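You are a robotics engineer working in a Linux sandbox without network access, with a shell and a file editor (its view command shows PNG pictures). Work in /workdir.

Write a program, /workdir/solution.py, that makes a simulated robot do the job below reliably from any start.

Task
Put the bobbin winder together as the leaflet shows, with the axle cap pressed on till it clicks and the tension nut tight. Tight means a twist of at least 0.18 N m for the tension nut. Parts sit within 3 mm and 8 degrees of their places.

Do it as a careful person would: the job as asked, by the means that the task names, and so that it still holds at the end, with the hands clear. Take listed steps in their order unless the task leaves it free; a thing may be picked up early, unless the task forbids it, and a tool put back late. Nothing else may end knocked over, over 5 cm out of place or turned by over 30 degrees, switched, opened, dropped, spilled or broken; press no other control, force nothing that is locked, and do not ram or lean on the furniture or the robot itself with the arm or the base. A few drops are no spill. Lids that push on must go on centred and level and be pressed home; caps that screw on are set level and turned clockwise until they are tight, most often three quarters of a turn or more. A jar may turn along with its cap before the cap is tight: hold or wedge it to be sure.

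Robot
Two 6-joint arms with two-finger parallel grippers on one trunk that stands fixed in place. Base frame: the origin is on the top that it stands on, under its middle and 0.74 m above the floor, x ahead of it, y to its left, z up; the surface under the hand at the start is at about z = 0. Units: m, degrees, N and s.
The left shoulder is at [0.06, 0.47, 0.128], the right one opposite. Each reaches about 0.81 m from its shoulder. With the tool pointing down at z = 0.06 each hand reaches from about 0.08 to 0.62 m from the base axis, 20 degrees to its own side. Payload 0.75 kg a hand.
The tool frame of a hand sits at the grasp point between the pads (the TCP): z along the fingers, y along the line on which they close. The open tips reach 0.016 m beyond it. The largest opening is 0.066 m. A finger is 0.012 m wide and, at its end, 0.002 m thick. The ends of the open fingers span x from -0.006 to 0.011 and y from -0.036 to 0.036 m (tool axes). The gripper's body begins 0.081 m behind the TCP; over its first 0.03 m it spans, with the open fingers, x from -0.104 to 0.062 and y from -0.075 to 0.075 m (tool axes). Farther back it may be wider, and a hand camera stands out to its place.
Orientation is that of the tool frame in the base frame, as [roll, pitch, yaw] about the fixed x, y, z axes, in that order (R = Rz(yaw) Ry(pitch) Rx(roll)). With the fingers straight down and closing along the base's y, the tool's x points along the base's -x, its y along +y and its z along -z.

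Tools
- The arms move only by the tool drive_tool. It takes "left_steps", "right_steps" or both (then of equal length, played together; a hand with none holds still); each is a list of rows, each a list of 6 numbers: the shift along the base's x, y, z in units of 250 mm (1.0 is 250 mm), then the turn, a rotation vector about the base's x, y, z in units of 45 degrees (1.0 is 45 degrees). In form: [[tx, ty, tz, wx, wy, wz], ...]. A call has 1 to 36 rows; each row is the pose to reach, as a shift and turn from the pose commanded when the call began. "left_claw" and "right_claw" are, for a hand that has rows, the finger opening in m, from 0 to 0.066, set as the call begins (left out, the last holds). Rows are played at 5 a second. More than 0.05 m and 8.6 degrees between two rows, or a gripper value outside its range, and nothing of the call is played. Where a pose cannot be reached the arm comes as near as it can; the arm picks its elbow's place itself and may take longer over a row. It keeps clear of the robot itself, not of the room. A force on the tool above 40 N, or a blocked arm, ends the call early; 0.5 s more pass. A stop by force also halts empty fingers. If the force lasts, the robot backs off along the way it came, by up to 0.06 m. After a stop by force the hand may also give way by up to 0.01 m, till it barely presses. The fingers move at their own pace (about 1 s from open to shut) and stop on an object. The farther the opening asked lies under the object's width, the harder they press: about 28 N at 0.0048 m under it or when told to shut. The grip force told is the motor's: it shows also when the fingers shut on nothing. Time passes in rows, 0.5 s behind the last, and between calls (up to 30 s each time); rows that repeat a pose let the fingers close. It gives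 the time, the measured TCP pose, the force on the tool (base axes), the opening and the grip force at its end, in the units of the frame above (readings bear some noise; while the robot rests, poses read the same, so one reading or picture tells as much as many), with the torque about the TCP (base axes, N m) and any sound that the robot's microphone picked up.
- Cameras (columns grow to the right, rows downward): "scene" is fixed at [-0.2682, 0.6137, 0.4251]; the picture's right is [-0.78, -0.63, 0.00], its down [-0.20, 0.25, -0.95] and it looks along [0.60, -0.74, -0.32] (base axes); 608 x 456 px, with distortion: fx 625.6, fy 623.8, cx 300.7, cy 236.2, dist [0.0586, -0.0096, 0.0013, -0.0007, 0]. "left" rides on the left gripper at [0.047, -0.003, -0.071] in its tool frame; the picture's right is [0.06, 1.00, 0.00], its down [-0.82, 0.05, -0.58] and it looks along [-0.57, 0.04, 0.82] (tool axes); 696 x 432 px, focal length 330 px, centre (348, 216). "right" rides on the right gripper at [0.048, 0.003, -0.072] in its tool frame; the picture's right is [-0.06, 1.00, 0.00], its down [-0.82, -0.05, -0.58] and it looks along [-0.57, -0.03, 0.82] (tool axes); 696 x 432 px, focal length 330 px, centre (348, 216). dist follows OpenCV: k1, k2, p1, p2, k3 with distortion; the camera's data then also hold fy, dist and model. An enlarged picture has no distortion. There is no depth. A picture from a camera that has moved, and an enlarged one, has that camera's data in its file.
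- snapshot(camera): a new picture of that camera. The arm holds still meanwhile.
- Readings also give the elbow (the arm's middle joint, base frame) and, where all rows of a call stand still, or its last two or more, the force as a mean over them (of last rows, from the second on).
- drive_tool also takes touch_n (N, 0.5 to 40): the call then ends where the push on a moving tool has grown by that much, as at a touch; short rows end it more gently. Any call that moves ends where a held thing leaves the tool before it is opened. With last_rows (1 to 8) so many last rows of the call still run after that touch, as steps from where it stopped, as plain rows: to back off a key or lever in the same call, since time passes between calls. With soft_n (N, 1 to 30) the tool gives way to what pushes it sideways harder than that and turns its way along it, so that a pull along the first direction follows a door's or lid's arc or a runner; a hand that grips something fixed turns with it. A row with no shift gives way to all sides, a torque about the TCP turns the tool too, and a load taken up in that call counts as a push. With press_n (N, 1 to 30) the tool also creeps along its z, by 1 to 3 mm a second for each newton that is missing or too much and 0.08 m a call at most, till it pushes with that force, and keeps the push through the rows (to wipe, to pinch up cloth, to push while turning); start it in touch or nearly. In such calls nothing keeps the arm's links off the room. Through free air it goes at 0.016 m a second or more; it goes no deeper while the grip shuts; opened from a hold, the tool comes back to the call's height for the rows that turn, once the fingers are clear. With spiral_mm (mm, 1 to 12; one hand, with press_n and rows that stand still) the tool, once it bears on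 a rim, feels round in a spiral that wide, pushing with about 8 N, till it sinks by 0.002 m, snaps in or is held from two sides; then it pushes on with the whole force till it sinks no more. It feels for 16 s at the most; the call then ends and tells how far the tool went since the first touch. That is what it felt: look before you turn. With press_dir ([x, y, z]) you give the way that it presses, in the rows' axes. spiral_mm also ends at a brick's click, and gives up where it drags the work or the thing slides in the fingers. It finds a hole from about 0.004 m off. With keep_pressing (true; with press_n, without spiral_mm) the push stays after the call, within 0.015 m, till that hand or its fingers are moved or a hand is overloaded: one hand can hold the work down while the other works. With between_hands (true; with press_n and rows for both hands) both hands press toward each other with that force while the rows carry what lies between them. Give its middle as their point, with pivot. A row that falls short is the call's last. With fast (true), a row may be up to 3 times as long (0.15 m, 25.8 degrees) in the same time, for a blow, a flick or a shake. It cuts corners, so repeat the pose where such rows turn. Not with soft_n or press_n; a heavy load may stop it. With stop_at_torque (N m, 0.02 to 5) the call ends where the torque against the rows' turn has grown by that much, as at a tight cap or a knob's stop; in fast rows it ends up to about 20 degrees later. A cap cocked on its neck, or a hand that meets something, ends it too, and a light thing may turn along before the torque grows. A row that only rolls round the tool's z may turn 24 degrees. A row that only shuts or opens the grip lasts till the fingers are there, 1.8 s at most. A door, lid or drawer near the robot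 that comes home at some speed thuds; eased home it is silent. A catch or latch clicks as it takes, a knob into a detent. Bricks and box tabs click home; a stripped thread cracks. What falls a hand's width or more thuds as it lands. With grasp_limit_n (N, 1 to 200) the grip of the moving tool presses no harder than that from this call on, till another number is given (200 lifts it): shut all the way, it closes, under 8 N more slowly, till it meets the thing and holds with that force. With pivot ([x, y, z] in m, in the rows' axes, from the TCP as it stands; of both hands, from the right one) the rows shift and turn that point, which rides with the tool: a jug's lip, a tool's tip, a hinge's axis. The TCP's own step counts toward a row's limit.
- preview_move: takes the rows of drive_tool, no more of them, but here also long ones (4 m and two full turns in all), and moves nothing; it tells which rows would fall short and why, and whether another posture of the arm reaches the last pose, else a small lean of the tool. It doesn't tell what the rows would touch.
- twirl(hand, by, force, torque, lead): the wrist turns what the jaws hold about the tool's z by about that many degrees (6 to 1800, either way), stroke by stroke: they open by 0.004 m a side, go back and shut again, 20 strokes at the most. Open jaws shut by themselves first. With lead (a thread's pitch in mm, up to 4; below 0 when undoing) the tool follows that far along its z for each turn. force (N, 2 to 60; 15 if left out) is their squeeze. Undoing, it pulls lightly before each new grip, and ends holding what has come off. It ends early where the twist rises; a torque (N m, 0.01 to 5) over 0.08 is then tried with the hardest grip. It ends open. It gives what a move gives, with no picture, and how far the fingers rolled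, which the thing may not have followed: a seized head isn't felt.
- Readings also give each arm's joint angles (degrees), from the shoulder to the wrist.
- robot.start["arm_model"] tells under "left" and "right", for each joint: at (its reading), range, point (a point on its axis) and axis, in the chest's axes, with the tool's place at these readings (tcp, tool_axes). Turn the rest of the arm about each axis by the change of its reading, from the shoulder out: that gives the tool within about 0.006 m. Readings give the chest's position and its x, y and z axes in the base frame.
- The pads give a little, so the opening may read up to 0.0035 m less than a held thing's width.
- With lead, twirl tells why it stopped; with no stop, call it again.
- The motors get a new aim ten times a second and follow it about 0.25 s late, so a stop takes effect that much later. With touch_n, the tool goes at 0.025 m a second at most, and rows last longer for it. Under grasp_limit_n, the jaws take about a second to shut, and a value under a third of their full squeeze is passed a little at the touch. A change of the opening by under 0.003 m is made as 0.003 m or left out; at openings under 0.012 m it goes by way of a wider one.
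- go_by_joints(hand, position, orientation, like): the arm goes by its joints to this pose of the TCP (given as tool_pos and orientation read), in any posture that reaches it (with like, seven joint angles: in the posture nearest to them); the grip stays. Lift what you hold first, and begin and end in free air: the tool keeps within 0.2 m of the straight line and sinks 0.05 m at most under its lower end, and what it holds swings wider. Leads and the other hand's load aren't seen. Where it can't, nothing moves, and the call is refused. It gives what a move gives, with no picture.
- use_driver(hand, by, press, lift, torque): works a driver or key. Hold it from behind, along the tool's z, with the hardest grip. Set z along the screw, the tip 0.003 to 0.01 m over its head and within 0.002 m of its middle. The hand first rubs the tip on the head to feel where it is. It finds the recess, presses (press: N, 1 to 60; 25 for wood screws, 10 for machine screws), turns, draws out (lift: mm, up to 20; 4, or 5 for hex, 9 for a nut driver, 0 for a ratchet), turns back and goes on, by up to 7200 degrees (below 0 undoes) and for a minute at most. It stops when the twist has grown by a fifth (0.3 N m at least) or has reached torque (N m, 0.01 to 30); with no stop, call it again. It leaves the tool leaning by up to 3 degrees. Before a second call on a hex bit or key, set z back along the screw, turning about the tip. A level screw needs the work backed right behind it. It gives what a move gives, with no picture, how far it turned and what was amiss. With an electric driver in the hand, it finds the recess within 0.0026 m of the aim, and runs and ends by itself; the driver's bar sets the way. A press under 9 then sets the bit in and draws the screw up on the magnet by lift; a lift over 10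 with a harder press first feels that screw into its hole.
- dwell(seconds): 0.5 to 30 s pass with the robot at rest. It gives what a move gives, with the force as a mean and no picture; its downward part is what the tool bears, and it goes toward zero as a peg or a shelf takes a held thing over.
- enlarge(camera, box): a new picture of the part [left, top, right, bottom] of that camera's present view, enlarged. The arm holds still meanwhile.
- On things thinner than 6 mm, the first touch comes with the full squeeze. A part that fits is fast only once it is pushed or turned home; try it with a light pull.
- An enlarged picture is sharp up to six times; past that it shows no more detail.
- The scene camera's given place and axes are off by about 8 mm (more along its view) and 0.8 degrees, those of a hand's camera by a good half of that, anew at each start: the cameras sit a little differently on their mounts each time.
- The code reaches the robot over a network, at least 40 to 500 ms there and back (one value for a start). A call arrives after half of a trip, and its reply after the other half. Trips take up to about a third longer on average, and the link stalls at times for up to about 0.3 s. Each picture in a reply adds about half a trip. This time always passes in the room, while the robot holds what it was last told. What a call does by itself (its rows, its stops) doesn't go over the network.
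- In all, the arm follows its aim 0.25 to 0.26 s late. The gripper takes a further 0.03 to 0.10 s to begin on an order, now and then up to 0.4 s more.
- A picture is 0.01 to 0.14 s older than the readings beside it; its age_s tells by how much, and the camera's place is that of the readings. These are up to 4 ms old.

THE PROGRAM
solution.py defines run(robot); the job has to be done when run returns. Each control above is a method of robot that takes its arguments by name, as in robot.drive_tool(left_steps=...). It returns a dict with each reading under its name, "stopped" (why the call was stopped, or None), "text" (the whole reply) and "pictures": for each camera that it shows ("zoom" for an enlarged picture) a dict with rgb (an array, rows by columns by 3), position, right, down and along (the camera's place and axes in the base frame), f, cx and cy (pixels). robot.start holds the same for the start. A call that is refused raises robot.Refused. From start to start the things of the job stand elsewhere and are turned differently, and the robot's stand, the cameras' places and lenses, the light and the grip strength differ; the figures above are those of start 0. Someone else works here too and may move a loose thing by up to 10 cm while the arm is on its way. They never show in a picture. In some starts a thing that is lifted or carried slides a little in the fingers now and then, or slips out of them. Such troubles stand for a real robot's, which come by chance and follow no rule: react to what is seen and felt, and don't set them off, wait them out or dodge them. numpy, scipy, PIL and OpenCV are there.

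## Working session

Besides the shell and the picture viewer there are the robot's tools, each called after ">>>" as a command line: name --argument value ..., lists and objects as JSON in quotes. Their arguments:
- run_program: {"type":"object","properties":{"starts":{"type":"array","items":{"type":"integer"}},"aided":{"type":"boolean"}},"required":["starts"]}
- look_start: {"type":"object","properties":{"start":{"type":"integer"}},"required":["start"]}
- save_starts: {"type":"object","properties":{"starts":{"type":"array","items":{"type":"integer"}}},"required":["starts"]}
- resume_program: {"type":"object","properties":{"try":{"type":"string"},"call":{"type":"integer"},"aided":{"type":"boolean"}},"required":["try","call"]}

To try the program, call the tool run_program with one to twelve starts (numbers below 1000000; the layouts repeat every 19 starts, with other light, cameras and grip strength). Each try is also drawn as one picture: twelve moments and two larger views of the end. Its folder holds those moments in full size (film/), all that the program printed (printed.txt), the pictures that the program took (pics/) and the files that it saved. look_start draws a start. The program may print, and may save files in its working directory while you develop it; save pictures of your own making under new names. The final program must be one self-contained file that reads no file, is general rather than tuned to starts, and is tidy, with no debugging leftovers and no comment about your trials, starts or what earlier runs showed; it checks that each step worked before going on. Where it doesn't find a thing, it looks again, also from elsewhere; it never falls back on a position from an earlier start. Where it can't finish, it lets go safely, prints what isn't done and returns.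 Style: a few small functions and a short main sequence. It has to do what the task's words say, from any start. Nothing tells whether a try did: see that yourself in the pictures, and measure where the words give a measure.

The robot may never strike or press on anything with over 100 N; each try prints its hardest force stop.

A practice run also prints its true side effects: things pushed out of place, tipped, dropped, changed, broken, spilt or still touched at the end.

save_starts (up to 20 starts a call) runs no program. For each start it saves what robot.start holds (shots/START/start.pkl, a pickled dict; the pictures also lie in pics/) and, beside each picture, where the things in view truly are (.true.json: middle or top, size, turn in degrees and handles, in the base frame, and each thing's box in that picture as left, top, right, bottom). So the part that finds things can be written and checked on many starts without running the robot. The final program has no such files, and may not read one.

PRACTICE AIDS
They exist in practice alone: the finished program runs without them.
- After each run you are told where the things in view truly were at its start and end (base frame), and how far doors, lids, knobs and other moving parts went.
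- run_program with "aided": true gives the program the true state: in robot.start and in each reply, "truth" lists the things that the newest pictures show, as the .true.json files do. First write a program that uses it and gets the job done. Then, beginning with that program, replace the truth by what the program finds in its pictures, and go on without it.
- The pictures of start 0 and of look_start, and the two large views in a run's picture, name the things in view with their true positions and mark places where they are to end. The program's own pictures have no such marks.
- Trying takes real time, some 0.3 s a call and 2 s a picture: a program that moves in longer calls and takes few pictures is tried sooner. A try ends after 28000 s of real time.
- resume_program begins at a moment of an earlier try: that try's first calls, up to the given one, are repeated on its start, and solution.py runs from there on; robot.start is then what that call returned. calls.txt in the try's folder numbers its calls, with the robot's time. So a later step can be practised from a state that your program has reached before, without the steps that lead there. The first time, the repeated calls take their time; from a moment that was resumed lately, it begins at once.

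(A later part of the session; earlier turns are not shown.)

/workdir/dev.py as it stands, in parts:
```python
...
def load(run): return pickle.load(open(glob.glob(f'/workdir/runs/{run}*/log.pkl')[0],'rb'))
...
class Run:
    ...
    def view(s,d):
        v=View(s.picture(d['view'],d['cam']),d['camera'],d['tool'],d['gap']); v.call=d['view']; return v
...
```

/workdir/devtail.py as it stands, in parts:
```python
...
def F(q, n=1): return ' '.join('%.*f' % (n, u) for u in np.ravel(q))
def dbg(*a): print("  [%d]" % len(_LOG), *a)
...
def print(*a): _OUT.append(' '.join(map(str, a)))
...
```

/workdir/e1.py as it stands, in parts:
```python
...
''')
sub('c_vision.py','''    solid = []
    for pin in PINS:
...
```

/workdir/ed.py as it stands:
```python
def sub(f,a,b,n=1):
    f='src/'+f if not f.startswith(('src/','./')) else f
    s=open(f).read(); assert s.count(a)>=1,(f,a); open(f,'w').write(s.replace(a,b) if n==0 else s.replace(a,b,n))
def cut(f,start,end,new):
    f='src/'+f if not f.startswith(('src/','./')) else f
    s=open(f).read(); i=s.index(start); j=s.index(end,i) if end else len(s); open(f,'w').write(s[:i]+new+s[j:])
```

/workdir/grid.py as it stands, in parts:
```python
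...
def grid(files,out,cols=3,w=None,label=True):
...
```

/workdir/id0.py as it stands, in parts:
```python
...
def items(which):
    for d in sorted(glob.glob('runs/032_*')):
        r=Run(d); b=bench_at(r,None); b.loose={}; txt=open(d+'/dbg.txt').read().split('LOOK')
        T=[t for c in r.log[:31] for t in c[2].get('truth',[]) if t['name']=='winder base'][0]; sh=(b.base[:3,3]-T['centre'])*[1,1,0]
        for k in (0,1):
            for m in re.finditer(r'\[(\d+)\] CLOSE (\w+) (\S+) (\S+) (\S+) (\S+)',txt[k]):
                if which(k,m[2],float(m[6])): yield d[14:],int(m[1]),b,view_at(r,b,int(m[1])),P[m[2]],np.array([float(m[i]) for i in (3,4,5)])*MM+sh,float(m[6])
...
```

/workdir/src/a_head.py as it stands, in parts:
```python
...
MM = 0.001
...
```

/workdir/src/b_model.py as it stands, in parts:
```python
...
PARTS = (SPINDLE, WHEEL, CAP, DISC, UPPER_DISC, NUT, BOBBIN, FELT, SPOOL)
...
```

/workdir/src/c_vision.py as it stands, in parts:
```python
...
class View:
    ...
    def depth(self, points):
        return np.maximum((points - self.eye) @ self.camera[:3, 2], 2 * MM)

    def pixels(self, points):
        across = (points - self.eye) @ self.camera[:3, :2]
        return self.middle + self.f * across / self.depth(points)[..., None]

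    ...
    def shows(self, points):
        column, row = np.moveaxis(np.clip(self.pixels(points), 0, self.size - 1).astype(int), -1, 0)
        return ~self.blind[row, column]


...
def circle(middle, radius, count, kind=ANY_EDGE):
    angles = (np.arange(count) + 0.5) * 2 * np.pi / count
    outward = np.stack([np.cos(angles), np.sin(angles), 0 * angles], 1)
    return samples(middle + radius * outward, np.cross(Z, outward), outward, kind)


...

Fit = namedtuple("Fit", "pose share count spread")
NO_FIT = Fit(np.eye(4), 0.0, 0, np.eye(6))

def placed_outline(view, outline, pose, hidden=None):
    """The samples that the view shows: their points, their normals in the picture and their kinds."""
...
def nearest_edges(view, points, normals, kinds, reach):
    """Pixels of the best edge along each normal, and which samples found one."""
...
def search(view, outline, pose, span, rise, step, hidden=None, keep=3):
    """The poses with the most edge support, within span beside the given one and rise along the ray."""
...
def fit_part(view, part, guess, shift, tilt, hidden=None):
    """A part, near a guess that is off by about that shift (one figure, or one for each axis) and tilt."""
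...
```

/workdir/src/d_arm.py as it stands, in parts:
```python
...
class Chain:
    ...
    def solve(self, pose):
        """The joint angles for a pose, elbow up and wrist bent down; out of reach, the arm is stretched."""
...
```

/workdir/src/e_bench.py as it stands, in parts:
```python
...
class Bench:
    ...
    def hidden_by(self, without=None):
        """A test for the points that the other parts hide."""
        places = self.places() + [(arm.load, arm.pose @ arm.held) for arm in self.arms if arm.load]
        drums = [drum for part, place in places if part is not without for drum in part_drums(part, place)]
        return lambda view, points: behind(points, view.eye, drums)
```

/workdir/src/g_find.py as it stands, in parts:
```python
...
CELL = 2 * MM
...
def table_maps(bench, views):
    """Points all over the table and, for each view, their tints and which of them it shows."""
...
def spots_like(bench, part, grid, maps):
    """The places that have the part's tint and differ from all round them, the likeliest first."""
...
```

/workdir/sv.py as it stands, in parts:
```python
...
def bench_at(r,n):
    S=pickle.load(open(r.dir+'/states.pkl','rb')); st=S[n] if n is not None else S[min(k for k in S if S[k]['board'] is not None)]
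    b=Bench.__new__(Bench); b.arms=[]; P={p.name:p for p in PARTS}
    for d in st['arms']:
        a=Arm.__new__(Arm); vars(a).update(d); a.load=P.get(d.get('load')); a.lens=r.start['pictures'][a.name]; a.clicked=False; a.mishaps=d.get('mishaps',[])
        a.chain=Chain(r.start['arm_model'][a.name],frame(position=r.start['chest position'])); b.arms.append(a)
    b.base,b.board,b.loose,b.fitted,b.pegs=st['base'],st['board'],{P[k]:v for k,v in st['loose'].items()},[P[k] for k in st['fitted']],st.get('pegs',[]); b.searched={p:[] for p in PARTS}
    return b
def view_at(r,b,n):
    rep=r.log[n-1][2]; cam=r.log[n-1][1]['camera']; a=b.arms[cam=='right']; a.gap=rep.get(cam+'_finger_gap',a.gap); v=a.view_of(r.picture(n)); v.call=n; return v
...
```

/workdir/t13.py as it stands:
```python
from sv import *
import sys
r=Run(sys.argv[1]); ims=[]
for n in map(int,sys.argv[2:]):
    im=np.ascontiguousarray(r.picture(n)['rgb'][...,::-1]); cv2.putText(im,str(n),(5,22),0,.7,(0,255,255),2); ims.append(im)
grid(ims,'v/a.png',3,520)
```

>>> run_program --starts '[0,1,3,4,6,7,9,11]'

```text
start 0: the program ran to its end; ended at 2279 s after 1115 calls; force stops 0; side effects: none; picture: runs/037_start0/film.png
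truly, at the start (base frame, m): winder base middle [0.233, -0.012, 0.042], turned 132.0 degrees; crank wheel middle [0.364, -0.224, 0.027], turned -129.0 degrees; tyred spindle middle [0.268, -0.295, 0.027], turned 55.0 degrees; brass bobbin middle [0.219, -0.2, 0.02], turned -89.0 degrees; tension disc middle [0.28, 0.221, 0.016], turned -89.0 degrees; tension disc middle [0.281, 0.151, 0.016], turned -89.0 degrees; spool felt middle [0.355, 0.223, 0.017], turned -89.0 degrees; thread spool middle [0.401, 0.022, 0.034], turned -130.0 degrees; axle cap middle [0.129, -0.238, 0.014], turned 19.0 degrees; tension nut middle [0.388, 0.303, 0.008], turned 83.0 degrees; bobbin winder board middle [0.285, -0.029, 0.009], turned -89.0 degrees; bobbin winder leaflet middle [0.578, -0.042, 0.133], turned -88.0 degrees; blue toddler t-shirt middle [0.339, -0.506, 0.032], its own corners (two of the hem, then the upper outer ends) [[0.418, -0.501, 0.001], [0.346, -0.51, 0.001], [0.29, -0.408, 0.001], [0.394, -0.583, 0.001]], the middle of its top edge [0.255, -0.483, 0.005], 20% lying open
truly, at the end (base frame, m): winder base middle [0.233, -0.011, 0.042], turned 132.0 degrees; crank wheel middle [0.198, 0.027, 0.051], turned 130.0 degrees; tyred spindle middle [0.237, -0.015, 0.051], turned -96.0 degrees; brass bobbin middle [0.237, -0.016, 0.062], turned -24.0 degrees; tension disc middle [0.298, -0.036, 0.046], turned 145.0 degrees; tension disc middle [0.298, -0.036, 0.05], turned 84.0 degrees; spool felt middle [0.262, -0.09, 0.029], turned 31.0 degrees; thread spool middle [0.262, -0.091, 0.059], turned -162.0 degrees; axle cap middle [0.198, 0.027, 0.07], turned -56.0 degrees; tension nut middle [0.299, -0.036, 0.059], turned -49.0 degrees; blue toddler t-shirt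 middle [0.339, -0.506, 0.032], its own corners (two of the hem, then the upper outer ends) [[0.418, -0.501, 0.001], [0.346, -0.51, 0.001], [0.29, -0.408, 0.001], [0.394, -0.583, 0.001]], the middle of its top edge [0.255, -0.483, 0.005], 20% lying open; bobbin winder board middle [0.285, -0.028, 0.009], turned -89.0 degrees
the tyred spindle is not where it was; trying again
the bobbin is not where it was; trying again
the bobbin is not where it was; trying again

start 1: the program ran to its end; ended at 1464 s after 710 calls; force stops 0; side effects: none; picture: runs/037_start1/film.png
truly, at the start (base frame, m): winder base middle [0.242, -0.022, 0.042], turned -90.0 degrees; crank wheel middle [0.359, -0.246, 0.027], turned 90.0 degrees; tyred spindle middle [0.145, -0.077, 0.027], turned 100.0 degrees; brass bobbin middle [0.172, -0.192, 0.02], turned -90.0 degrees; tension disc middle [0.242, 0.228, 0.016], turned -90.0 degrees; tension disc middle [0.242, 0.158, 0.016], turned -90.0 degrees; spool felt middle [0.317, 0.228, 0.017], turned -90.0 degrees; thread spool middle [0.347, -0.081, 0.034], turned 79.0 degrees; axle cap middle [0.045, -0.09, 0.008], turned 33.0 degrees; bobbin winder leaflet middle [0.524, -0.022, 0.133], turned -89.0 degrees; bobbin winder board middle [0.242, -0.022, 0.009], turned -90.0 degrees
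truly, at the end (base frame, m): winder base middle [0.242, -0.023, 0.042], turned -90.0 degrees; crank wheel middle [0.242, -0.074, 0.051], turned -91.0 degrees; tyred spindle middle [0.242, -0.016, 0.051], turned -132.0 degrees; brass bobbin middle [0.242, -0.016, 0.062], turned -67.0 degrees; tension disc middle [0.211, 0.04, 0.05], turned -83.0 degrees; tension disc middle [0.21, 0.04, 0.046], turned -81.0 degrees; spool felt middle [0.274, 0.055, 0.029], turned 165.0 degrees; thread spool middle [0.274, 0.056, 0.059], turned -29.0 degrees; axle cap middle [0.243, -0.075, 0.07], turned 12.0 degrees; tension nut middle [0.211, 0.039, 0.059], turned 118.0 degrees; blue toddler t-shirt middle [0.289, -0.506, 0.032], its own corners (two of the hem, then the upper outer ends) [[0.368, -0.502, 0.001], [0.296, -0.51, 0.001], [0.24, -0.408, 0.001], [0.344, -0.583, 0.001]], the middle of its top edge [0.205, -0.483, 0.005], 20% lying open; bobbin winder board middle [0.242, -0.023, 0.009], turned -90.0 degrees; bobbin winder leaflet middle [0.524, -0.022, 0.133], turned -89.0 degrees

start 3: the program ran to its end; ended at 1297 s after 778 calls; force stops 0; side effects: none; picture: runs/037_start3/film.png
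truly, at the start (base frame, m): winder base middle [0.292, -0.022, 0.042], turned -90.0 degrees; crank wheel middle [0.372, -0.238, 0.027], turned -110.0 degrees; tyred spindle middle [0.183, -0.088, 0.027], turned -105.0 degrees; brass bobbin middle [0.222, -0.192, 0.02], turned -90.0 degrees; tension disc middle [0.292, 0.228, 0.016], turned -90.0 degrees; tension disc middle [0.292, 0.158, 0.016], turned -90.0 degrees; spool felt middle [0.367, 0.228, 0.017], turned -90.0 degrees; thread spool middle [0.426, 0.203, 0.034], turned 70.0 degrees; axle cap middle [0.197, -0.011, 0.014], turned -30.0 degrees; tension nut middle [0.153, 0.124, 0.014], turned -60.0 degrees; bobbin winder board middle [0.292, -0.022, 0.009], turned -90.0 degrees; bobbin winder leaflet middle [0.577, -0.017, 0.133], turned -92.0 degrees
truly, at the end (base frame, m): winder base middle [0.292, -0.022, 0.042], turned -90.0 degrees; crank wheel middle [0.291, -0.074, 0.051], turned -91.0 degrees; tyred spindle middle [0.292, -0.016, 0.051], turned -159.0 degrees; brass bobbin middle [0.292, -0.016, 0.062], turned -85.0 degrees; tension disc middle [0.26, 0.041, 0.05], turned -87.0 degrees; tension disc middle [0.26, 0.041, 0.046], turned -67.0 degrees; spool felt middle [0.323, 0.056, 0.029], turned 151.0 degrees; thread spool middle [0.323, 0.057, 0.059], turned -20.0 degrees; axle cap middle [0.292, -0.074, 0.069], turned 167.0 degrees; tension nut middle [0.26, 0.041, 0.059], turned -67.0 degrees; blue toddler t-shirt middle [0.339, -0.506, 0.032], its own corners (two of the hem, then the upper outer ends) [[0.418, -0.502, 0.001], [0.346, -0.51, 0.001], [0.29, -0.408, 0.001], [0.394, -0.583, 0.001]], the middle of its top edge [0.255, -0.483, 0.005], 20% lying open; bobbin winder board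 middle [0.292, -0.023, 0.009], turned -90.0 degrees

start 4: the program ran to its end; ended at 3159 s after 1432 calls; force stops 0; side effects: none; picture: runs/037_start4/film.png
truly, at the start (base frame, m): winder base middle [0.242, 0.028, 0.042], turned -90.0 degrees; crank wheel middle [0.279, -0.167, 0.027], turned 150.0 degrees; tyred spindle middle [0.109, 0.071, 0.027], turned 68.0 degrees; brass bobbin middle [0.172, -0.142, 0.02], turned -90.0 degrees; tension disc middle [0.242, 0.278, 0.016], turned -90.0 degrees; tension disc middle [0.242, 0.208, 0.016], turned -90.0 degrees; spool felt middle [0.317, 0.278, 0.017], turned -90.0 degrees; thread spool middle [0.39, 0.038, 0.034], turned 95.0 degrees; axle cap middle [0.07, -0.305, 0.008], turned 125.0 degrees; tension nut middle [0.194, 0.308, 0.014], turned 177.0 degrees; bobbin winder board middle [0.242, 0.028, 0.009], turned -90.0 degrees; bobbin winder leaflet middle [0.528, 0.091, 0.133], turned -90.0 degrees
truly, at the end (base frame, m): winder base middle [0.229, 0.021, 0.042], turned -88.0 degrees; crank wheel middle [0.232, -0.031, 0.051], turned -93.0 degrees; tyred spindle middle [0.229, 0.027, 0.051], turned 51.0 degrees; brass bobbin middle [0.315, -0.12, 0.016], turned -169.0 degrees; tension disc middle [0.195, 0.082, 0.05], turned -101.0 degrees; tension disc middle [0.195, 0.081, 0.046], turned -122.0 degrees; spool felt middle [0.258, 0.1, 0.029], turned 156.0 degrees; thread spool middle [0.259, 0.1, 0.059], turned -100.0 degrees; axle cap middle [0.231, -0.031, 0.07], turned -5.0 degrees; tension nut middle [0.195, 0.082, 0.059], turned 102.0 degrees; blue toddler t-shirt middle [0.289, -0.456, 0.032], its own corners (two of the hem, then the upper outer ends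) [[0.368, -0.452, 0.001], [0.296, -0.46, 0.001], [0.24, -0.358, 0.001], [0.344, -0.533, 0.001]], the middle of its top edge [0.205, -0.433, 0.005], 20% lying open; bobbin winder leaflet middle [0.514, 0.052, 0.133], turned -81.0 degrees; bobbin winder board middle [0.229, 0.021, 0.009], turned -88.0 degrees
the bobbin is not where it was; trying again
the bobbin is not where it was; trying again
the winder base was not found; trying again
the bobbin is not where it was; trying again
the bobbin is not where it was; trying again
no hand can take the bobbin; trying again
the bobbin is not where it was; trying again
the bobbin is not where it was; trying again
the bobbin is not where it was; trying again
FAILED the bobbin could not be fitted
the spool felt is not where it was; trying again

start 6: the program ran to its end; ended at 1957 s after 942 calls; force stops 0; side effects: none; picture: runs/037_start6/film.png
truly, at the start (base frame, m): winder base middle [0.243, -0.056, 0.042], turned -90.0 degrees; crank wheel middle [0.275, -0.272, 0.027], turned -112.0 degrees; tyred spindle middle [0.118, -0.183, 0.027], turned -38.0 degrees; brass bobbin middle [0.173, -0.226, 0.02], turned -90.0 degrees; tension disc middle [0.243, 0.194, 0.016], turned -90.0 degrees; tension disc middle [0.243, 0.124, 0.016], turned -90.0 degrees; spool felt middle [0.318, 0.194, 0.017], turned -90.0 degrees; thread spool middle [0.366, -0.009, 0.034], turned 92.0 degrees; axle cap middle [0.112, -0.317, 0.014], turned 5.0 degrees; tension nut middle [0.386, 0.234, 0.014], turned -49.0 degrees; bobbin winder leaflet middle [0.532, -0.004, 0.133], turned -89.0 degrees; bobbin winder board middle [0.243, -0.056, 0.009], turned -90.0 degrees; blue toddler t-shirt middle [0.289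, -0.556, 0.032], its own corners (two of the hem, then the upper outer ends) [[0.368, -0.552, 0.001], [0.296, -0.56, 0.001], [0.24, -0.458, 0.001], [0.344, -0.633, 0.001]], the middle of its top edge [0.205, -0.533, 0.005], 20% lying open
truly, at the end (base frame, m): winder base middle [0.243, -0.056, 0.042], turned -90.0 degrees; crank wheel middle [0.243, -0.108, 0.051], turned -91.0 degrees; tyred spindle middle [0.244, -0.05, 0.051], turned 1.0 degrees; brass bobbin middle [0.244, -0.05, 0.062], turned -161.0 degrees; tension disc middle [0.211, 0.006, 0.046], turned -95.0 degrees; tension disc middle [0.211, 0.006, 0.05], turned -91.0 degrees; spool felt middle [0.275, 0.023, 0.029], turned -178.0 degrees; thread spool middle [0.276, 0.022, 0.059], turned 132.0 degrees; axle cap middle [0.243, -0.108, 0.07], turned 51.0 degrees; tension nut middle [0.211, 0.006, 0.059], turned 6.0 degrees; blue toddler t-shirt middle [0.289, -0.556, 0.032], its own corners (two of the hem, then the upper outer ends) [[0.368, -0.552, 0.001], [0.296, -0.56, 0.001], [0.24, -0.458, 0.001], [0.344, -0.633, 0.001]], the middle of its top edge [0.205, -0.533, 0.005], 20% lying open; bobbin winder board middle [0.243, -0.056, 0.009], turned -90.0 degrees
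no hand can take the thread spool; trying again
no hand can take the thread spool; trying again
the thread spool is not where it was; trying again
no hand can take the thread spool; trying again
no hand can take the thread spool; trying again
no hand can take the thread spool; trying again
no hand can take the thread spool; trying again

start 7: the program ran to its end; ended at 3700 s after 1490 calls; force stops 1, the hardest at 40 N; side effects: none; picture: runs/037_start7/film.png
truly, at the start (base frame, m): winder base middle [0.292, -0.072, 0.042], turned -90.0 degrees; crank wheel middle [0.363, -0.283, 0.027], turned 46.0 degrees; tyred spindle middle [0.077, -0.25, 0.021], turned -156.0 degrees; brass bobbin middle [0.222, -0.242, 0.02], turned -90.0 degrees; tension disc middle [0.292, 0.178, 0.016], turned -90.0 degrees; tension disc middle [0.292, 0.108, 0.016], turned -90.0 degrees; spool felt middle [0.367, 0.178, 0.017], turned -90.0 degrees; thread spool middle [0.416, -0.091, 0.034], turned 83.0 degrees; axle cap middle [0.183, -0.094, 0.014], turned 99.0 degrees; tension nut middle [0.447, -0.048, 0.014], turned -3.0 degrees; bobbin winder board middle [0.292, -0.072, 0.009], turned -90.0 degrees; bobbin winder leaflet middle [0.579, -0.072, 0.133], turned -89.0 degrees; blue toddler t-shirt middle [0.339, -0.556, 0.032], its own corners (two of the hem, then the upper outer ends) [[0.418, -0.551, 0.001], [0.346, -0.56, 0.001], [0.29, -0.458, 0.001], [0.394, -0.633, 0.001]], the middle of its top edge [0.255, -0.533, 0.005], 20% lying open
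truly, at the end (base frame, m): winder base middle [0.291, -0.072, 0.042], turned -89.0 degrees; crank wheel middle [0.292, -0.124, 0.051], turned -89.0 degrees; tyred spindle middle [0.306, -0.275, 0.019], turned -26.0 degrees; brass bobbin middle [0.222, -0.242, 0.02], turned -90.0 degrees; tension disc middle [0.258, -0.01, 0.046], turned -163.0 degrees; tension disc middle [0.258, -0.01, 0.05], turned -155.0 degrees; spool felt middle [0.322, 0.006, 0.029], turned -179.0 degrees; thread spool middle [0.323, 0.006, 0.059], turned 26.0 degrees; axle cap middle [0.292, -0.124, 0.069], turned -144.0 degrees; tension nut middle [0.259, -0.01, 0.059], turned 166.0 degrees; blue toddler t-shirt middle [0.339, -0.556, 0.032], its own corners (two of the hem, then the upper outer ends) [[0.418, -0.551, 0.001], [0.346, -0.56, 0.001], [0.29, -0.458, 0.001], [0.394, -0.633, 0.001]], the middle of its top edge [0.255, -0.533, 0.005], 20% lying open; bobbin winder board middle [0.292, -0.071, 0.009], turned -90.0 degrees; bobbin winder leaflet middle [0.579, -0.072, 0.133], turned -89.0 degrees
no hand can take the tyred spindle; trying again
the right hand does not get to its place; trying again
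the tyred spindle is not in the fingers as it was; trying again
no hand can take the tyred spindle; trying again
no hand can take the tyred spindle; trying again
no hand can take the tyred spindle; trying again
FAILED the tyred spindle could not be fitted
tip the axle cap is not where it was

start 9: the program ran to its end; ended at 2076 s after 1046 calls; force stops 1, the hardest at 43 N; side effects: none; picture: runs/037_start9/film.png
truly, at the start (base frame, m): winder base middle [0.256, 0.064, 0.042], turned 18.0 degrees; crank wheel middle [0.339, -0.189, 0.027], turned -70.0 degrees; tyred spindle middle [0.088, -0.017, 0.027], turned 143.0 degrees; brass bobbin middle [0.168, -0.151, 0.02], turned -89.0 degrees; tension disc middle [0.234, 0.27, 0.016], turned -89.0 degrees; tension disc middle [0.234, 0.2, 0.016], turned -89.0 degrees; spool felt middle [0.309, 0.271, 0.017], turned -89.0 degrees; thread spool middle [0.309, -0.091, 0.034], turned -68.0 degrees; axle cap middle [0.098, -0.147, 0.014], turned -129.0 degrees; tension nut middle [0.163, 0.292, 0.014], turned 15.0 degrees; blue toddler t-shirt middle [0.289, -0.456, 0.032], its own corners (two of the hem, then the upper outer ends) [[0.368, -0.452, 0.001], [0.296, -0.46, 0.001], [0.24, -0.358, 0.001], [0.344, -0.533, 0.001]], the middle of its top edge [0.205, -0.433, 0.005], 20% lying open; bobbin winder leaflet middle [0.535, 0.115, 0.133], turned -90.0 degrees
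truly, at the end (base frame, m): winder base middle [0.256, 0.064, 0.042], turned 18.0 degrees; crank wheel middle [0.305, 0.08, 0.051], turned 19.0 degrees; tyred spindle middle [0.25, 0.062, 0.051], turned -72.0 degrees; brass bobbin middle [0.25, 0.062, 0.062], turned 12.0 degrees; tension disc middle [0.207, 0.015, 0.05], turned -52.0 degrees; tension disc middle [0.206, 0.015, 0.046], turned -33.0 degrees; spool felt middle [0.172, 0.071, 0.029], turned -128.0 degrees; thread spool middle [0.172, 0.07, 0.059], turned -40.0 degrees; axle cap middle [0.305, 0.08, 0.069], turned 130.0 degrees; tension nut middle [0.207, 0.014, 0.059], turned 122.0 degrees; blue toddler t-shirt middle [0.289, -0.456, 0.032], its own corners (two of the hem, then the upper outer ends) [[0.368, -0.452, 0.001], [0.296, -0.46, 0.001], [0.24, -0.358, 0.001], [0.344, -0.533, 0.001]], the middle of its top edge [0.205, -0.433, 0.005], 20% lying open; bobbin winder leaflet middle [0.553, 0.113, 0.133], turned -90.0 degrees; bobbin winder board middle [0.236, 0.02, 0.009], turned -89.0 degrees

start 11: the program ran to its end; ended at 1216 s after 766 calls; force stops 0; side effects: none; picture: runs/037_start11/film.png
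truly, at the start (base frame, m): winder base middle [0.242, 0.028, 0.042], turned -90.0 degrees; crank wheel middle [0.342, -0.187, 0.027], turned -56.0 degrees; tyred spindle middle [0.089, -0.215, 0.027], turned 106.0 degrees; brass bobbin middle [0.172, -0.142, 0.02], turned -90.0 degrees; tension disc middle [0.242, 0.278, 0.016], turned -90.0 degrees; tension disc middle [0.242, 0.208, 0.016], turned -90.0 degrees; spool felt middle [0.317, 0.278, 0.017], turned -90.0 degrees; thread spool middle [0.356, 0.106, 0.034], turned -110.0 degrees; axle cap middle [0.104, -0.328, 0.008], turned 105.0 degrees; tension nut middle [0.266, 0.352, 0.008], turned 102.0 degrees; bobbin winder leaflet middle [0.526, 0.05, 0.133], turned -91.0 degrees; bobbin winder board middle [0.242, 0.028, 0.009], turned -90.0 degrees; blue toddler t-shirt middle [0.289, -0.456, 0.032], its own corners (two of the hem, then the upper outer ends) [[0.368, -0.452, 0.001], [0.296, -0.46, 0.001], [0.24, -0.358, 0.001], [0.344, -0.533, 0.001]], the middle of its top edge [0.205, -0.433, 0.005], 20% lying open
truly, at the end (base frame, m): winder base middle [0.243, 0.028, 0.042], turned -90.0 degrees; crank wheel middle [0.242, -0.024, 0.051], turned -85.0 degrees; tyred spindle middle [0.243, 0.035, 0.051], turned 42.0 degrees; brass bobbin middle [0.242, 0.035, 0.062], turned -108.0 degrees; tension disc middle [0.211, 0.09, 0.05], turned -98.0 degrees; tension disc middle [0.211, 0.091, 0.046], turned -136.0 degrees; spool felt middle [0.275, 0.106, 0.029], turned -172.0 degrees; thread spool middle [0.276, 0.106, 0.059], turned -128.0 degrees; axle cap middle [0.242, -0.024, 0.069], turned -82.0 degrees; tension nut middle [0.211, 0.091, 0.059], turned -33.0 degrees; blue toddler t-shirt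 middle [0.289, -0.456, 0.032], its own corners (two of the hem, then the upper outer ends) [[0.368, -0.452, 0.001], [0.296, -0.46, 0.001], [0.24, -0.358, 0.001], [0.344, -0.533, 0.001]], the middle of its top edge [0.205, -0.433, 0.005], 20% lying open; bobbin winder leaflet middle [0.526, 0.05, 0.133], turned -91.0 degrees; bobbin winder board middle [0.242, 0.027, 0.009], turned -90.0 degrees
tip the tyred spindle is not where it was
```

```bash
cd /workdir && cat > rec.py <<'E'
import sys,glob,re
for d in sorted(glob.glob(f'runs/{sys.argv[1]}*')):
    out=''; on=False
    print('==',d)
    for l in open(d+'/dbg.txt'):
        w=l.split()
        if len(w)<2: continue
        if w[1]=='TIP': on=True; out=' '.join(w[:1]+w[2:])+' :'
        elif not on: continue
        elif w[1]=='FOUND': out+=f' F{w[0]}({float(w[-5]):.0f},{float(w[-4]):.0f},{float(w[-3]):.0f})/{float(w[-1]):.0f}'
        elif w[1] in('PLAN','PICK'): m=re.search(r"\('(\w)\w+', np.int64\((\d+)\), (-?\d+)",l); out+=f' {w[1]}'+(f'{m[1]}{m[3]}' if m else '-')
        elif w[1]=='SET': out+=f' SET/{float(w[-3]):.0f}'
        elif w[1]=='TROUBLE': out+=' !'+'_'.join(w[-3:])
        elif w[1]=='DONE' or w[0]=='FAILED': print(out,w[1] if w[1]=='DONE' else 'FAILED',w[-1]); on=False
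E
python3 rec.py 037
```

```text
== runs/037_start0
[70] tyred spindle 358 -134 72 tilt 90 : F[109](358,-141,20)/114 PLAN- PICKr-72 !where_it_was F[212](357,-141,19)/112 PLAN- PICKr80 SET/34 F[233](389,-130,25)/0 PLANr0 DONE 198
[598] bobbin 285 -252 60 tilt 88 : F[784](303,-31,41)/0 PLANl-12 !where_it_was F[828](310,-30,35)/0 PLANl-12 !where_it_was F[1006](289,-259,12)/92 PLANr44 DONE 441
== runs/037_start1
[72] tyred spindle 310 -206 67 tilt 82 : F[117](251,-187,17)/109 PLAN- PICKr72 SET/27 F[136](123,-26,27)/0 PLANr24 DONE 90
[208] axle cap 202 -208 71 tilt 90 : F[248](187,-202,17)/90 PLANr44 DONE 63
[531] bobbin 169 -160 83 tilt 90 : F[566](173,-164,11)/0 PLANr0 DONE 58
[635] thread spool 349 -195 66 tilt 91 : F[674](355,-172,22)/90 PLANl44 DONE 72
== runs/037_start11
[184] axle cap 234 -158 59 tilt 93 : F[223](231,-149,16)/90 PLANr44 DONE 93
[296] tension disc 133 9 52 tilt 28 : F[333](133,10,8)/0 PLANl-24 DONE 58
[402] tension nut 274 203 58 tilt 92 : F[439](286,200,19)/90 PLANl44 DONE 213
[630] bobbin 149 -87 78 tilt 90 : F[666](155,-94,11)/0 PLANr12 DONE 62
== runs/037_start3
[102] crank wheel 340 -206 62 tilt 39 : F[139](336,-217,22)/0 PLANr0 DONE 64
[180] axle cap 254 -180 75 tilt 89 : F[219](258,-187,13)/180 PLAN- PICKr136 SET/100 F[247](176,5,16)/90 PLANl44 DONE 107
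[630] thread spool 299 144 71 tilt 93 : F[667](309,119,21)/90 PLAN- PICKl80 SET/36 F[690](172,13,21)/90 PLAN- PICKl-112 SET/68 F[718](181,27,21)/90 PLAN- PICKr56 SET/12 F[739](176,27,34)/0 PLANl12 DONE 145
== runs/037_start4
[282] tension nut 135 228 61 tilt 83 : F[318](98,257,13)/0 PLANl12 DONE 214
[514] bobbin 321 -124 66 tilt 91 : F[685](202,89,37)/0 PLANl0 !where_it_was F[751](74,50,33)/122 PLAN- PICKl80 !where_it_was !was_not_found F[808](192,72,36)/0 PLANl0 !where_it_was F[891](335,323,16)/116 PLAN- PICKl112 !where_it_was F[969](174,108,40)/81 PLAN- PICK- !take_the_bobbin F[1071](163,315,23)/83 PLANl-44 !where_it_was F[1122](395,250,31)/111 PLAN- PICKl64 !where_it_was F[1249](399,106,12)/110 PLAN- PICKl80 !where_it_was FAILED fitted
[1348] thread spool 260 206 74 tilt 92 : F[1387](244,184,21)/90 PLAN- PICKl-72 SET/28 F[1405](354,9,34)/0 PLANl0 DONE 81
== runs/037_start6
[73] tyred spindle 344 -252 64 tilt 87 : F[111](346,-256,16)/107 PLAN- PICKr56 SET/12 F[132](360,-88,28)/0 PLANr0 DONE 82
[276] tension nut 260 -2 97 tilt 113 : F[321](251,-29,37)/44 PLANl12 DONE 225
[570] thread spool 251 -218 71 tilt 94 : F[609](236,-201,21)/90 PLAN- PICK- !the_thread_spool F[646](236,-200,21)/90 PLAN- PICK- !the_thread_spool F[714](327,-341,34)/60 PLANr12 !where_it_was F[760](236,-200,21)/90 PLAN- PICK- !the_thread_spool F[797](236,-200,21)/90 PLAN- PICK- !the_thread_spool F[834](191,-463,22)/106 PLAN- PICK- !the_thread_spool F[872](236,-201,21)/90 PLAN- PICK- !the_thread_spool F[909](236,-200,21)/90 PLANr44 DONE 367
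== runs/037_start7
[70] tyred spindle 335 -191 73 tilt 89 : F[119](310,-274,15)/109 PLAN- PICK- !the_tyred_spindle F[284](309,-275,18)/107 PLAN- PICKr-88 !to_its_place PLAN- PICKr-80 !as_it_was F[390](310,-276,16)/92 PLAN- PICK- !the_tyred_spindle F[448](310,-278,19)/92 PLAN- PICK- !the_tyred_spindle F[649](310,-277,20)/87 PLAN- PICK- !the_tyred_spindle FAILED fitted
[1123] tension nut 336 80 94 tilt 109 : F[1157](369,67,13)/0 PLANl0 DONE 216
[1395] thread spool 239 -239 77 tilt 90 : F[1434](244,-208,20)/90 PLAN- PICKr-56 SET/10 F[1453](177,-76,33)/0 PLANr12 DONE 90
== runs/037_start9
[75] tyred spindle 171 -204 65 tilt 89 : F[113](172,-206,16)/107 PLAN- PICKr64 SET/21 F[133](232,-83,27)/0 PLANr0 DONE 81
[203] axle cap 225 -158 55 tilt 89 : F[243](227,-149,17)/90 PLANr44 DONE 80
[358] tension nut 251 194 70 tilt 87 : F[399](250,209,15)/180 PLAN- PICKl-144 SET/110 F[423](230,-67,19)/90 PLAN- PICKr64 SET/20 F[449](234,-78,13)/0 PLANr12 DONE 252
[629] bobbin 272 -168 80 tilt 89 : F[840](290,-138,11)/90 PLANr44 DONE 243
[890] spool felt 215 197 72 tilt 33 : F[930](213,206,15)/19 PLANl12 DONE 67
[974] thread spool 274 -159 61 tilt 95 : F[1015](291,-181,21)/90 PLANr44 DONE 68
```

```bash
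cd /workdir && awk '/TIP bobbin/{on=1} on' runs/037_start4/dbg.txt | grep -E "spots|identify|FOUND" | head -14 | cut -c1-170; echo; awk '/TIP bobbin/{on=1} on' runs/037_start9/dbg.txt | grep -E "spots|identify|FOUND" | head -8 | cut -c1-170;  echo; awk '/TIP bobbin/{on=1} on' runs/037_start0/dbg.txt | grep -E "spots|identify|FOUND" | head -8 | cut -c1-170; python3 - <<'E'
import pickle
for s in (7,9,4):
    st,log,tr=pickle.load(open(f'/workdir/runs/037_start{s}/log.pkl','rb'))
    print(s,[(i+1,c[2]['stopped'][:40]) for i,c in enumerate(log) if c[2].get('stopped') and 'torque' not in c[2]['stopped'] and 'twist' not in c[2]['stopped']])
E
grep -E "look over|base moved" runs/037_start4/dbg.txt | awk '{ if ($4>3||$4<-3||$5>3||$5<-3) print }' | cut -c1-120
```

```text
  [547] spots bobbin 202 72 (0.28) 244 206 (0.12) 436 292 (0.11) 118 328 (0.09)
  [550] identify 202 72 new bin/112/0.52 bin/68/0.51 bin/19/0.51 sure
  [554] identify 202 72 new bin/87/0.95 bin/116/0.51 bin/67/0.94 bin/16/0.68 sure
  [557] identify 202 72 new bin/42/0.51 bin/68/0.71 bin/114/0.44 bin/104/0.79 sure
  [560] identify 244 206 new sure
  [563] identify 244 206 new bin/29/0.42 sure
  [566] identify 244 206 new sure
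  [569] identify 436 292 new bin/98/0.67 bin/63/0.40 bin/117/0.39 bin/117/0.38 sure
  [572] identify 436 292 new bin/61/0.52 bin/92/0.42 bin/113/0.38 bin/40/0.39 sure
  [576] identify 436 292 new bin/99/0.42 bin/116/0.41 bin/99/0.40 bin/116/0.40 sure
  [579] identify 118 328 new sure
  [582] identify 118 328 new bin/86/0.65 bin/94/0.65 bin/94/0.64 bin/88/0.50 sure
  [585] identify 88 316 new bin/112/0.56 bin/68/0.52 bin/104/0.43 sure
  [588] identify 88 316 new bin/46/0.47 sure

  [663] spots bobbin 180 10 (0.24) 436 278 (0.17) 386 308 (0.12) 340 310 (0.11)
  [666] identify 180 10 new bin/89/0.81 bin/120/0.60 sure
  [670] identify 180 10 new bin/50/0.66 bin/50/0.68 bin/38/0.76 bin/88/0.60 sure
  [673] identify 180 10 new bin/92/0.52 bin/68/0.77 bin/94/0.67 sure
  [676] identify 436 278 new bin/119/0.43 bin/64/0.41 bin/61/0.41 sure
  [679] identify 436 278 new bin/40/0.43 bin/49/0.40 bin/49/0.40 sure
  [682] identify 436 278 new bin/90/0.41 bin/115/0.41 bin/114/0.44 bin/65/0.39 sure
  [685] identify 386 308 new bin/103/0.47 bin/75/0.50 bin/117/0.40 bin/63/0.39 sure

  [634] spots bobbin 302 -18 (0.20) 302 -58 (0.15) 286 150 (0.10) 126 254 (0.09)
  [637] identify 302 -18 new bin/33/0.48 bin/20/0.46 sure
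  [641] identify 302 -18 new bin/61/0.38 bin/61/0.39 bin/61/0.44 bin/90/0.63 sure
  [645] identify 302 -18 new bin/18/0.44 bin/115/0.39 bin/62/0.39 sure
  [649] identify 302 -58 new bin/25/0.44 bin/29/0.42 bin/26/0.44 sure
  [652] identify 302 -58 new bin/28/0.39 bin/26/0.46 sure
  [655] identify 302 -58 new bin/86/0.40 sure
  [659] identify 286 150 new sure
7 [(311, 'stopped in row 1 (right hand): the force')]
9 [(712, 'stopped in row 26 (left hand): the force')]
4 []
  [774] look over -6.1 4.8 2.2 0.08 0.14 2.96 0.06 15
  [792] look over -13.1 -6.5 -1.0 0.05 0.13 2.42 0.99 429
```

```bash
cd /workdir && cat > t15.py <<'E'
from sv import *
import sys,dev
# spots for a part in the last look_over before call n; marks the true point
r=Run(sys.argv[1]); n=int(sys.argv[2]); b=bench_at(r,n); P=[p for p in PARTS if p.name.endswith(sys.argv[3])][0]; pt=np.array([*map(float,sys.argv[4:6]),15])*1e-3
ns=[i+1 for i,c in enumerate(r.log[:n]) if c[0]=='snapshot']
k=[i for i in range(len(ns)-7) if ns[i+3]-ns[i]==6 and ns[i+7]-ns[i+4]==6][-1]; ns=ns[k:k+8]; print(ns)
views=[view_at(r,b,k) for k in ns]
g,m=table_maps(b,views); s=spots_like(b,P,g,m); print(F(s[:10,:2]*1e3,0))
ims=[]
for v in views:
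    c=v.pixels(pt).astype(int)
    if v.shows(pt): ims.append(cv2.resize(cv2.getRectSubPix(np.ascontiguousarray(v.rgb[...,::-1]),(70,70),tuple(map(float,c))),(280,280),interpolation=cv2.INTER_CUBIC))
grid(ims,sys.argv[6],4,280)
reach=(P.size+8*MM)/CELL
for q in [pt]:
    i=np.unravel_index(np.linalg.norm(g[...,:2]-q[:2],axis=2).argmin(),g.shape[:2]); o=F(q[:2]*1e3,0)+':'
    for tints,shown in m:
        if shown[i]:
            ar=[np.linalg.norm(tints[i]-tints[i[0]-a,i[1]-c]) if shown[i[0]-a,i[1]-c] else .08 for a,c in circle(0,reach,16)[:,:2].round().astype(int)]
            o+=' [%.2f %.2f %.2f c%.2f]'%(*tints[i],sorted(ar)[1])
    print(o)
E
python3 t15.py 037_start4 547 bobbin 315 -120 v/b1.png; python3 t15.py 037_start9 663 bobbin 290 -138 v/b2.png; python3 t15.py 037_start0 634 bobbin 289 -259 v/b3.png; python3 t13.py 037_start4 550 554 557; python3 -c "
import cv2,numpy as np
ims=[cv2.imread(f'v/{n}.png') for n in('b1','b2','b3','a')]
w=max(i.shape[1] for i in ims)
cv2.imwrite('v/a.png',np.vstack([np.pad(i[:325],((0,4),(0,w-i.shape[1]),(0,0))) for i in ims]))"
```

```text
[519, 521, 523, 525, 528, 530, 532, 534]
   202     72    174   -144    244    206    436    292    118    328     88    316     86     74    244    276     86   -108     86   -152
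   315   -120: [0.16 0.42 -0.29 c0.08] [0.14 0.34 -0.26 c0.08] [0.06 0.11 -0.27 c0.22] [0.09 0.17 -0.26 c0.21]
[634, 636, 638, 640, 643, 645, 647, 649]
   180     10    436    278    386    308    340    310    498    360    160   -152    512    278     72     70    250    310    288    310
   290   -138: [0.16 0.40 -0.22 c0.45] [0.05 0.08 0.21 c0.00] [0.18 0.51 -0.35 c0.55] [0.17 0.45 -0.27 c0.47] [0.20 0.47 -0.40 c0.56]
[606, 608, 610, 612, 615, 617, 619, 621]
   302    -18    302    -58    286    150    224   -200    126    254    132    -54    134    -88    136   -182    134   -136    166    266
   289   -259: [0.14 0.40 -0.21 c0.42] [0.18 0.55 -0.21 c0.57] [0.13 0.38 -0.19 c0.39]
```

View /workdir/v/a.png

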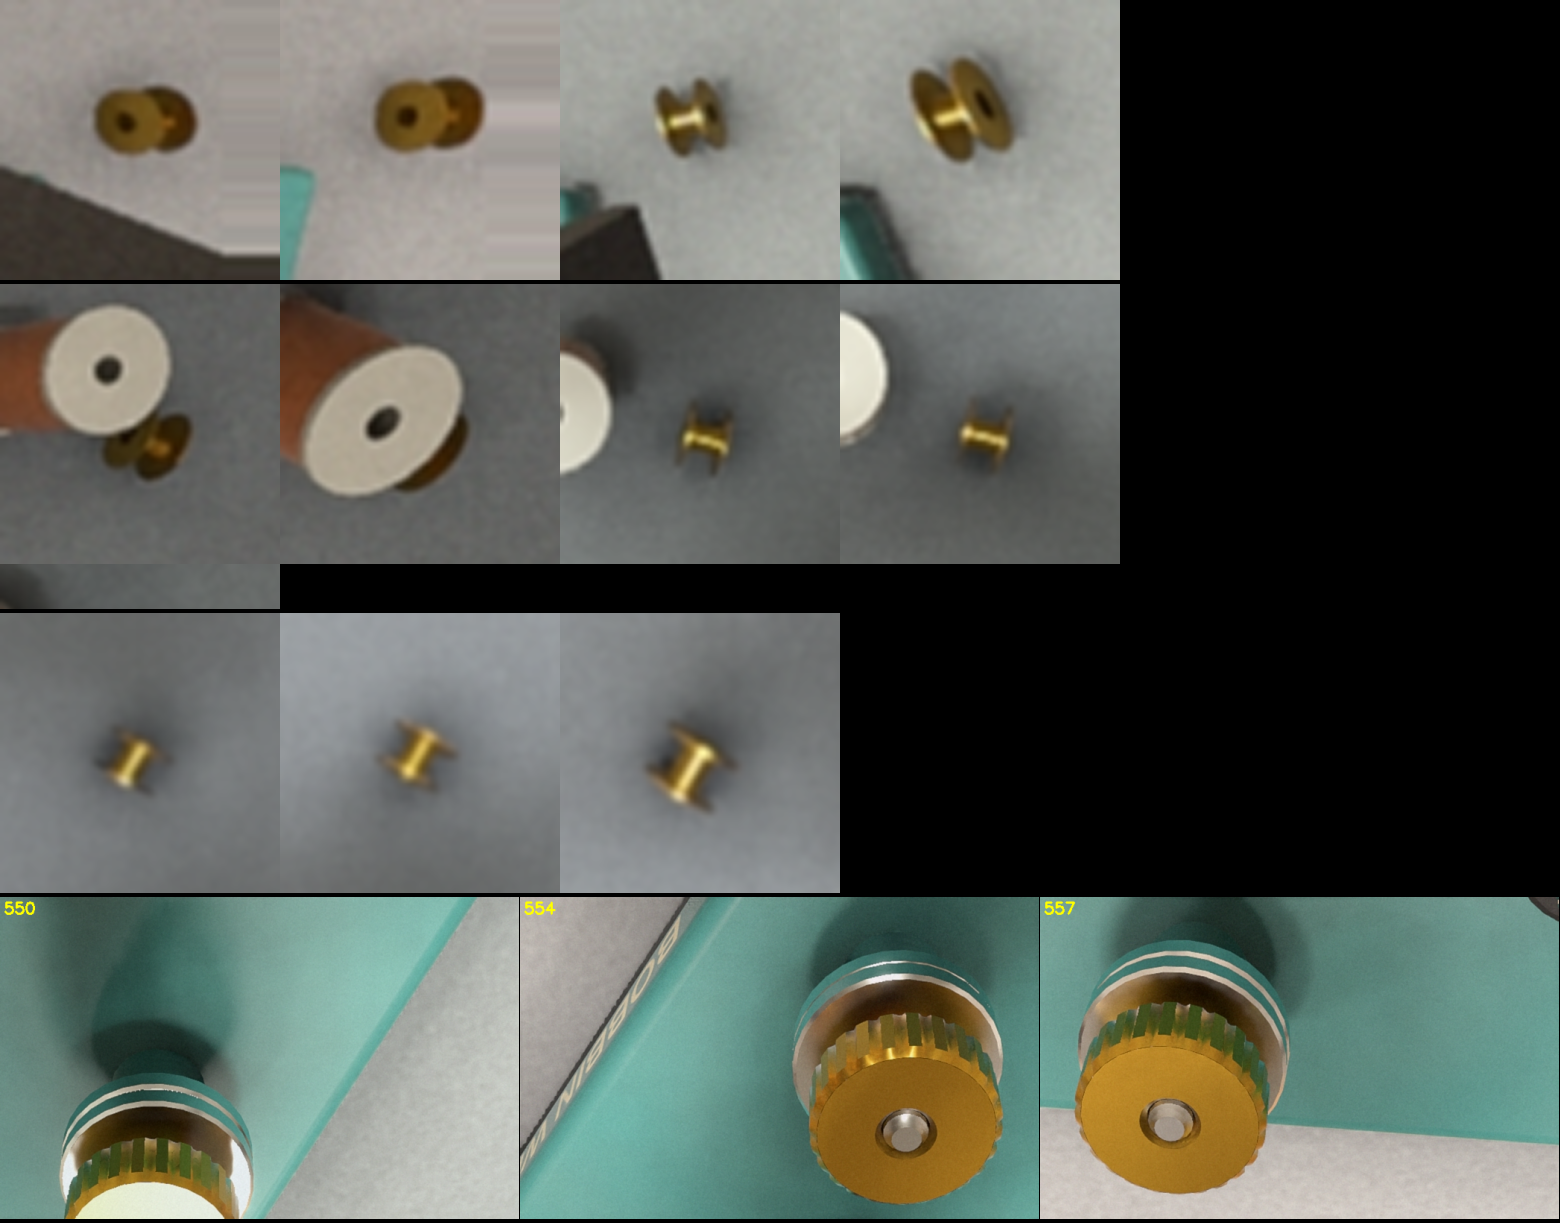

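```bash
cd /workdir && python3 - <<'E'
from ed import *
sub('c_vision.py','''Fit = namedtuple("Fit", "pose share count spread")
NO_FIT = Fit(np.eye(4), 0.0, 0, np.eye(6))''','''Fit = namedtuple("Fit", "pose share count spread")
NO_FIT = Fit(np.eye(4), 0.0, 0, np.eye(6))''')
E
cat > t16.py <<'E'
from sv import *
import re,sys
def least(view,part,pose,hidden):
    pts,nm,kd=placed_outline(view,partial(part_outline,part),pose,hidden)
    if len(pts)<5: return 0
    e,found=nearest_edges(view,pts,nm,kd,.4*MM); sc=view.depth(pts)/view.f
    ok=found&(abs(((e-view.pixels(pts))*nm).sum(1))*sc<2.5*np.hypot(.3*sc,.05*MM))
    return np.linalg.eigvals(np.linalg.solve(nm.T@nm+1e-6*np.eye(2),nm[ok].T@nm[ok])).real.min()
P={p.name:p for p in PARTS}
for d in sorted(glob.glob('runs/037_*')+['runs/035_start97','runs/034_start84','runs/033_start65']):
    L=open(d+'/dbg.txt').read().splitlines(); r=None
    for i,l in enumerate(L):
        w=l.split()
        if len(w)>2 and w[1]=='FOUND' and float(w[-1])>8:
            r=r or Run(d); n=int(w[0][1:-1]); part=P[' '.join(w[2:-5])]; b=bench_at(r,n); pose=b.loose.pop(part,None)
            if pose is None: pose=next((s['loose'][part.name] for k,s in sorted(pickle.load(open(d+'/states.pkl','rb')).items()) if k==n and part.name in s['loose']),None)
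            if pose is None: continue
            ns=[]; j=i-1
            while L[j].split()[1]=='identify' and L[j].split()[2:4]==L[i-1].split()[2:4]: ns.append(int(L[j].split()[0][1:-1])); j-=1
            nxt=next((x for x in L[i:] if 'TROUBLE' in x or 'in hand' in x),'')
            o=f"{d[5:]:12} {n:5} {part.name[-6:]} {w[-5]:>6} {w[-4]:>6} {w[-1]:>5} {'OK' if 'in hand' in nxt else '--'}"; h=b.hidden_by()
            for k in ns:
                v=view_at(r,b,k); f=fit_part(v,part,pose,2*MM,3.,h); o+=' | %.2f %.2f %3d'%(f.share,least(v,part,f.pose,h),f.count)
            print(o,flush=True)
E
timeout 570 python3 t16.py
```

```text
033_start65     66 on nut  396.8  273.9  42.6 OK | 0.75 0.66  99 | 0.68 0.60 101
034_start84     66 on nut  399.1  273.5  42.6 OK | 0.77 0.70 100 | 0.72 0.68 107
035_start97     53 n disc  423.8 -143.6  60.9 OK | 0.82 0.04 171 | 0.58 0.33 122
035_start97    444 n disc  438.9  208.1 105.4 -- | 0.58 0.59 108 | 0.95 0.40 198
037_start0     109 pindle  357.8 -140.6 114.2 -- | 0.57 0.48 136 | 0.43 0.40 132
037_start0     212 pindle  357.3 -141.1 111.8 OK | 0.57 0.49 136 | 0.44 0.43 137
037_start0    1006 bobbin  288.8 -259.0  91.5 OK | 0.74 0.69 128 | 0.61 0.60 109
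037_start1     117 pindle  251.0 -187.0 109.3 OK | 0.63 0.53 166 | 0.54 0.52 153
037_start1     248 le cap  187.4 -202.4  89.5 OK | 0.71 0.66  90 | 0.78 0.73  99
037_start1     674  spool  354.9 -172.4  90.2 OK | 0.93 0.89 264 | 0.84 0.80 239
037_start11    223 le cap  230.7 -149.1  89.9 OK | 0.75 0.69  94 | 0.74 0.68  93
037_start11    439 on nut  285.5  199.9  89.9 OK | 0.74 0.70 104 | 0.77 0.75 110
037_start3     219 le cap  258.0 -187.4 180.0 OK | 0.64 0.56  82 | 0.63 0.53  83
037_start3     247 le cap  176.4    5.4  90.2 OK | 0.56 0.48  82 | 0.66 0.55  85
037_start3     667  spool  309.2  118.8  89.6 OK | 0.83 0.72 229 | 0.92 0.87 261
037_start3     690  spool  172.1   12.6  89.9 OK | 0.79 0.69 243 | 0.93 0.91 257
037_start3     718  spool  180.8   26.7  89.9 OK | 0.80 0.72 259 | 0.92 0.87 261
037_start4     751 bobbin   73.9   49.9 122.2 -- | 0.59 0.31  99 | 0.68 0.00  90
037_start4     891 bobbin  335.4  322.8 116.3 -- | 0.49 0.30 101 | 0.22 0.17  36 | 0.59 0.28 122
037_start4    1071 bobbin  163.3  315.2  82.8 -- | 0.63 0.21 130 | 0.25 0.22  45 | 0.12 0.10  21
037_start4    1122 bobbin  395.1  249.8 110.7 -- | 0.35 0.18  62 | 0.63 0.12 129
037_start4    1249 bobbin  398.7  106.0 109.9 -- | 0.69 0.14 142 | 0.27 0.26  48 | 0.40 0.09  73
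037_start4    1305 bobbin  160.4   47.3  90.2 OK | 0.48 0.15  98 | 0.16 0.12  28 | 0.54 0.20 111
037_start4    1387  spool  243.5  184.1  90.1 OK | 0.89 0.75 254 | 0.82 0.70 224
037_start6     111 pindle  346.1 -255.5 107.2 OK | 0.58 0.49 157 | 0.56 0.44 155
037_start6     321 on nut  250.8  -28.7  44.3 OK | 0.72 0.64  87 | 0.84 0.79 102
037_start6     714  spool  326.8 -340.7  59.8 -- | 0.73 0.14 183 | 0.09 0.06  28 | 0.63 0.14 173
037_start6     909  spool  235.8 -200.0  89.6 OK | 0.85 0.75 232 | 0.83 0.80 266
037_start7     284 pindle  308.8 -274.8 107.1 -- | 0.53 0.51 150 | 0.55 0.48 122
037_start7    1010 pindle  303.6 -276.7  92.7 OK | 0.50 0.39 128 | 0.55 0.44 132
037_start7    1434  spool  243.7 -208.2  89.9 OK | 0.88 0.82 250 | 0.74 0.67 239
037_start9     113 pindle  171.8 -205.5 106.9 OK | 0.60 0.48 146 | 0.58 0.46 159
037_start9     243 le cap  227.2 -149.2  89.6 OK | 0.59 0.53  74 | 0.78 0.74 100
037_start9     399 on nut  250.3  208.9 180.0 OK | 0.65 0.57  91 | 0.61 0.54  89
037_start9     423 on nut  230.0  -66.7  89.7 OK | 0.62 0.53  93 | 0.73 0.64 100
037_start9     840 bobbin  290.3 -138.4  89.5 OK | 0.83 0.57 151 | 0.67 0.48 116
037_start9     930 l felt  213.4  206.2  18.9 OK | 0.87 0.78 235 | 0.84 0.76 225
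037_start9    1015  spool  290.9 -181.3  90.3 OK | 0.80 0.72 259 | 0.90 0.80 258
```

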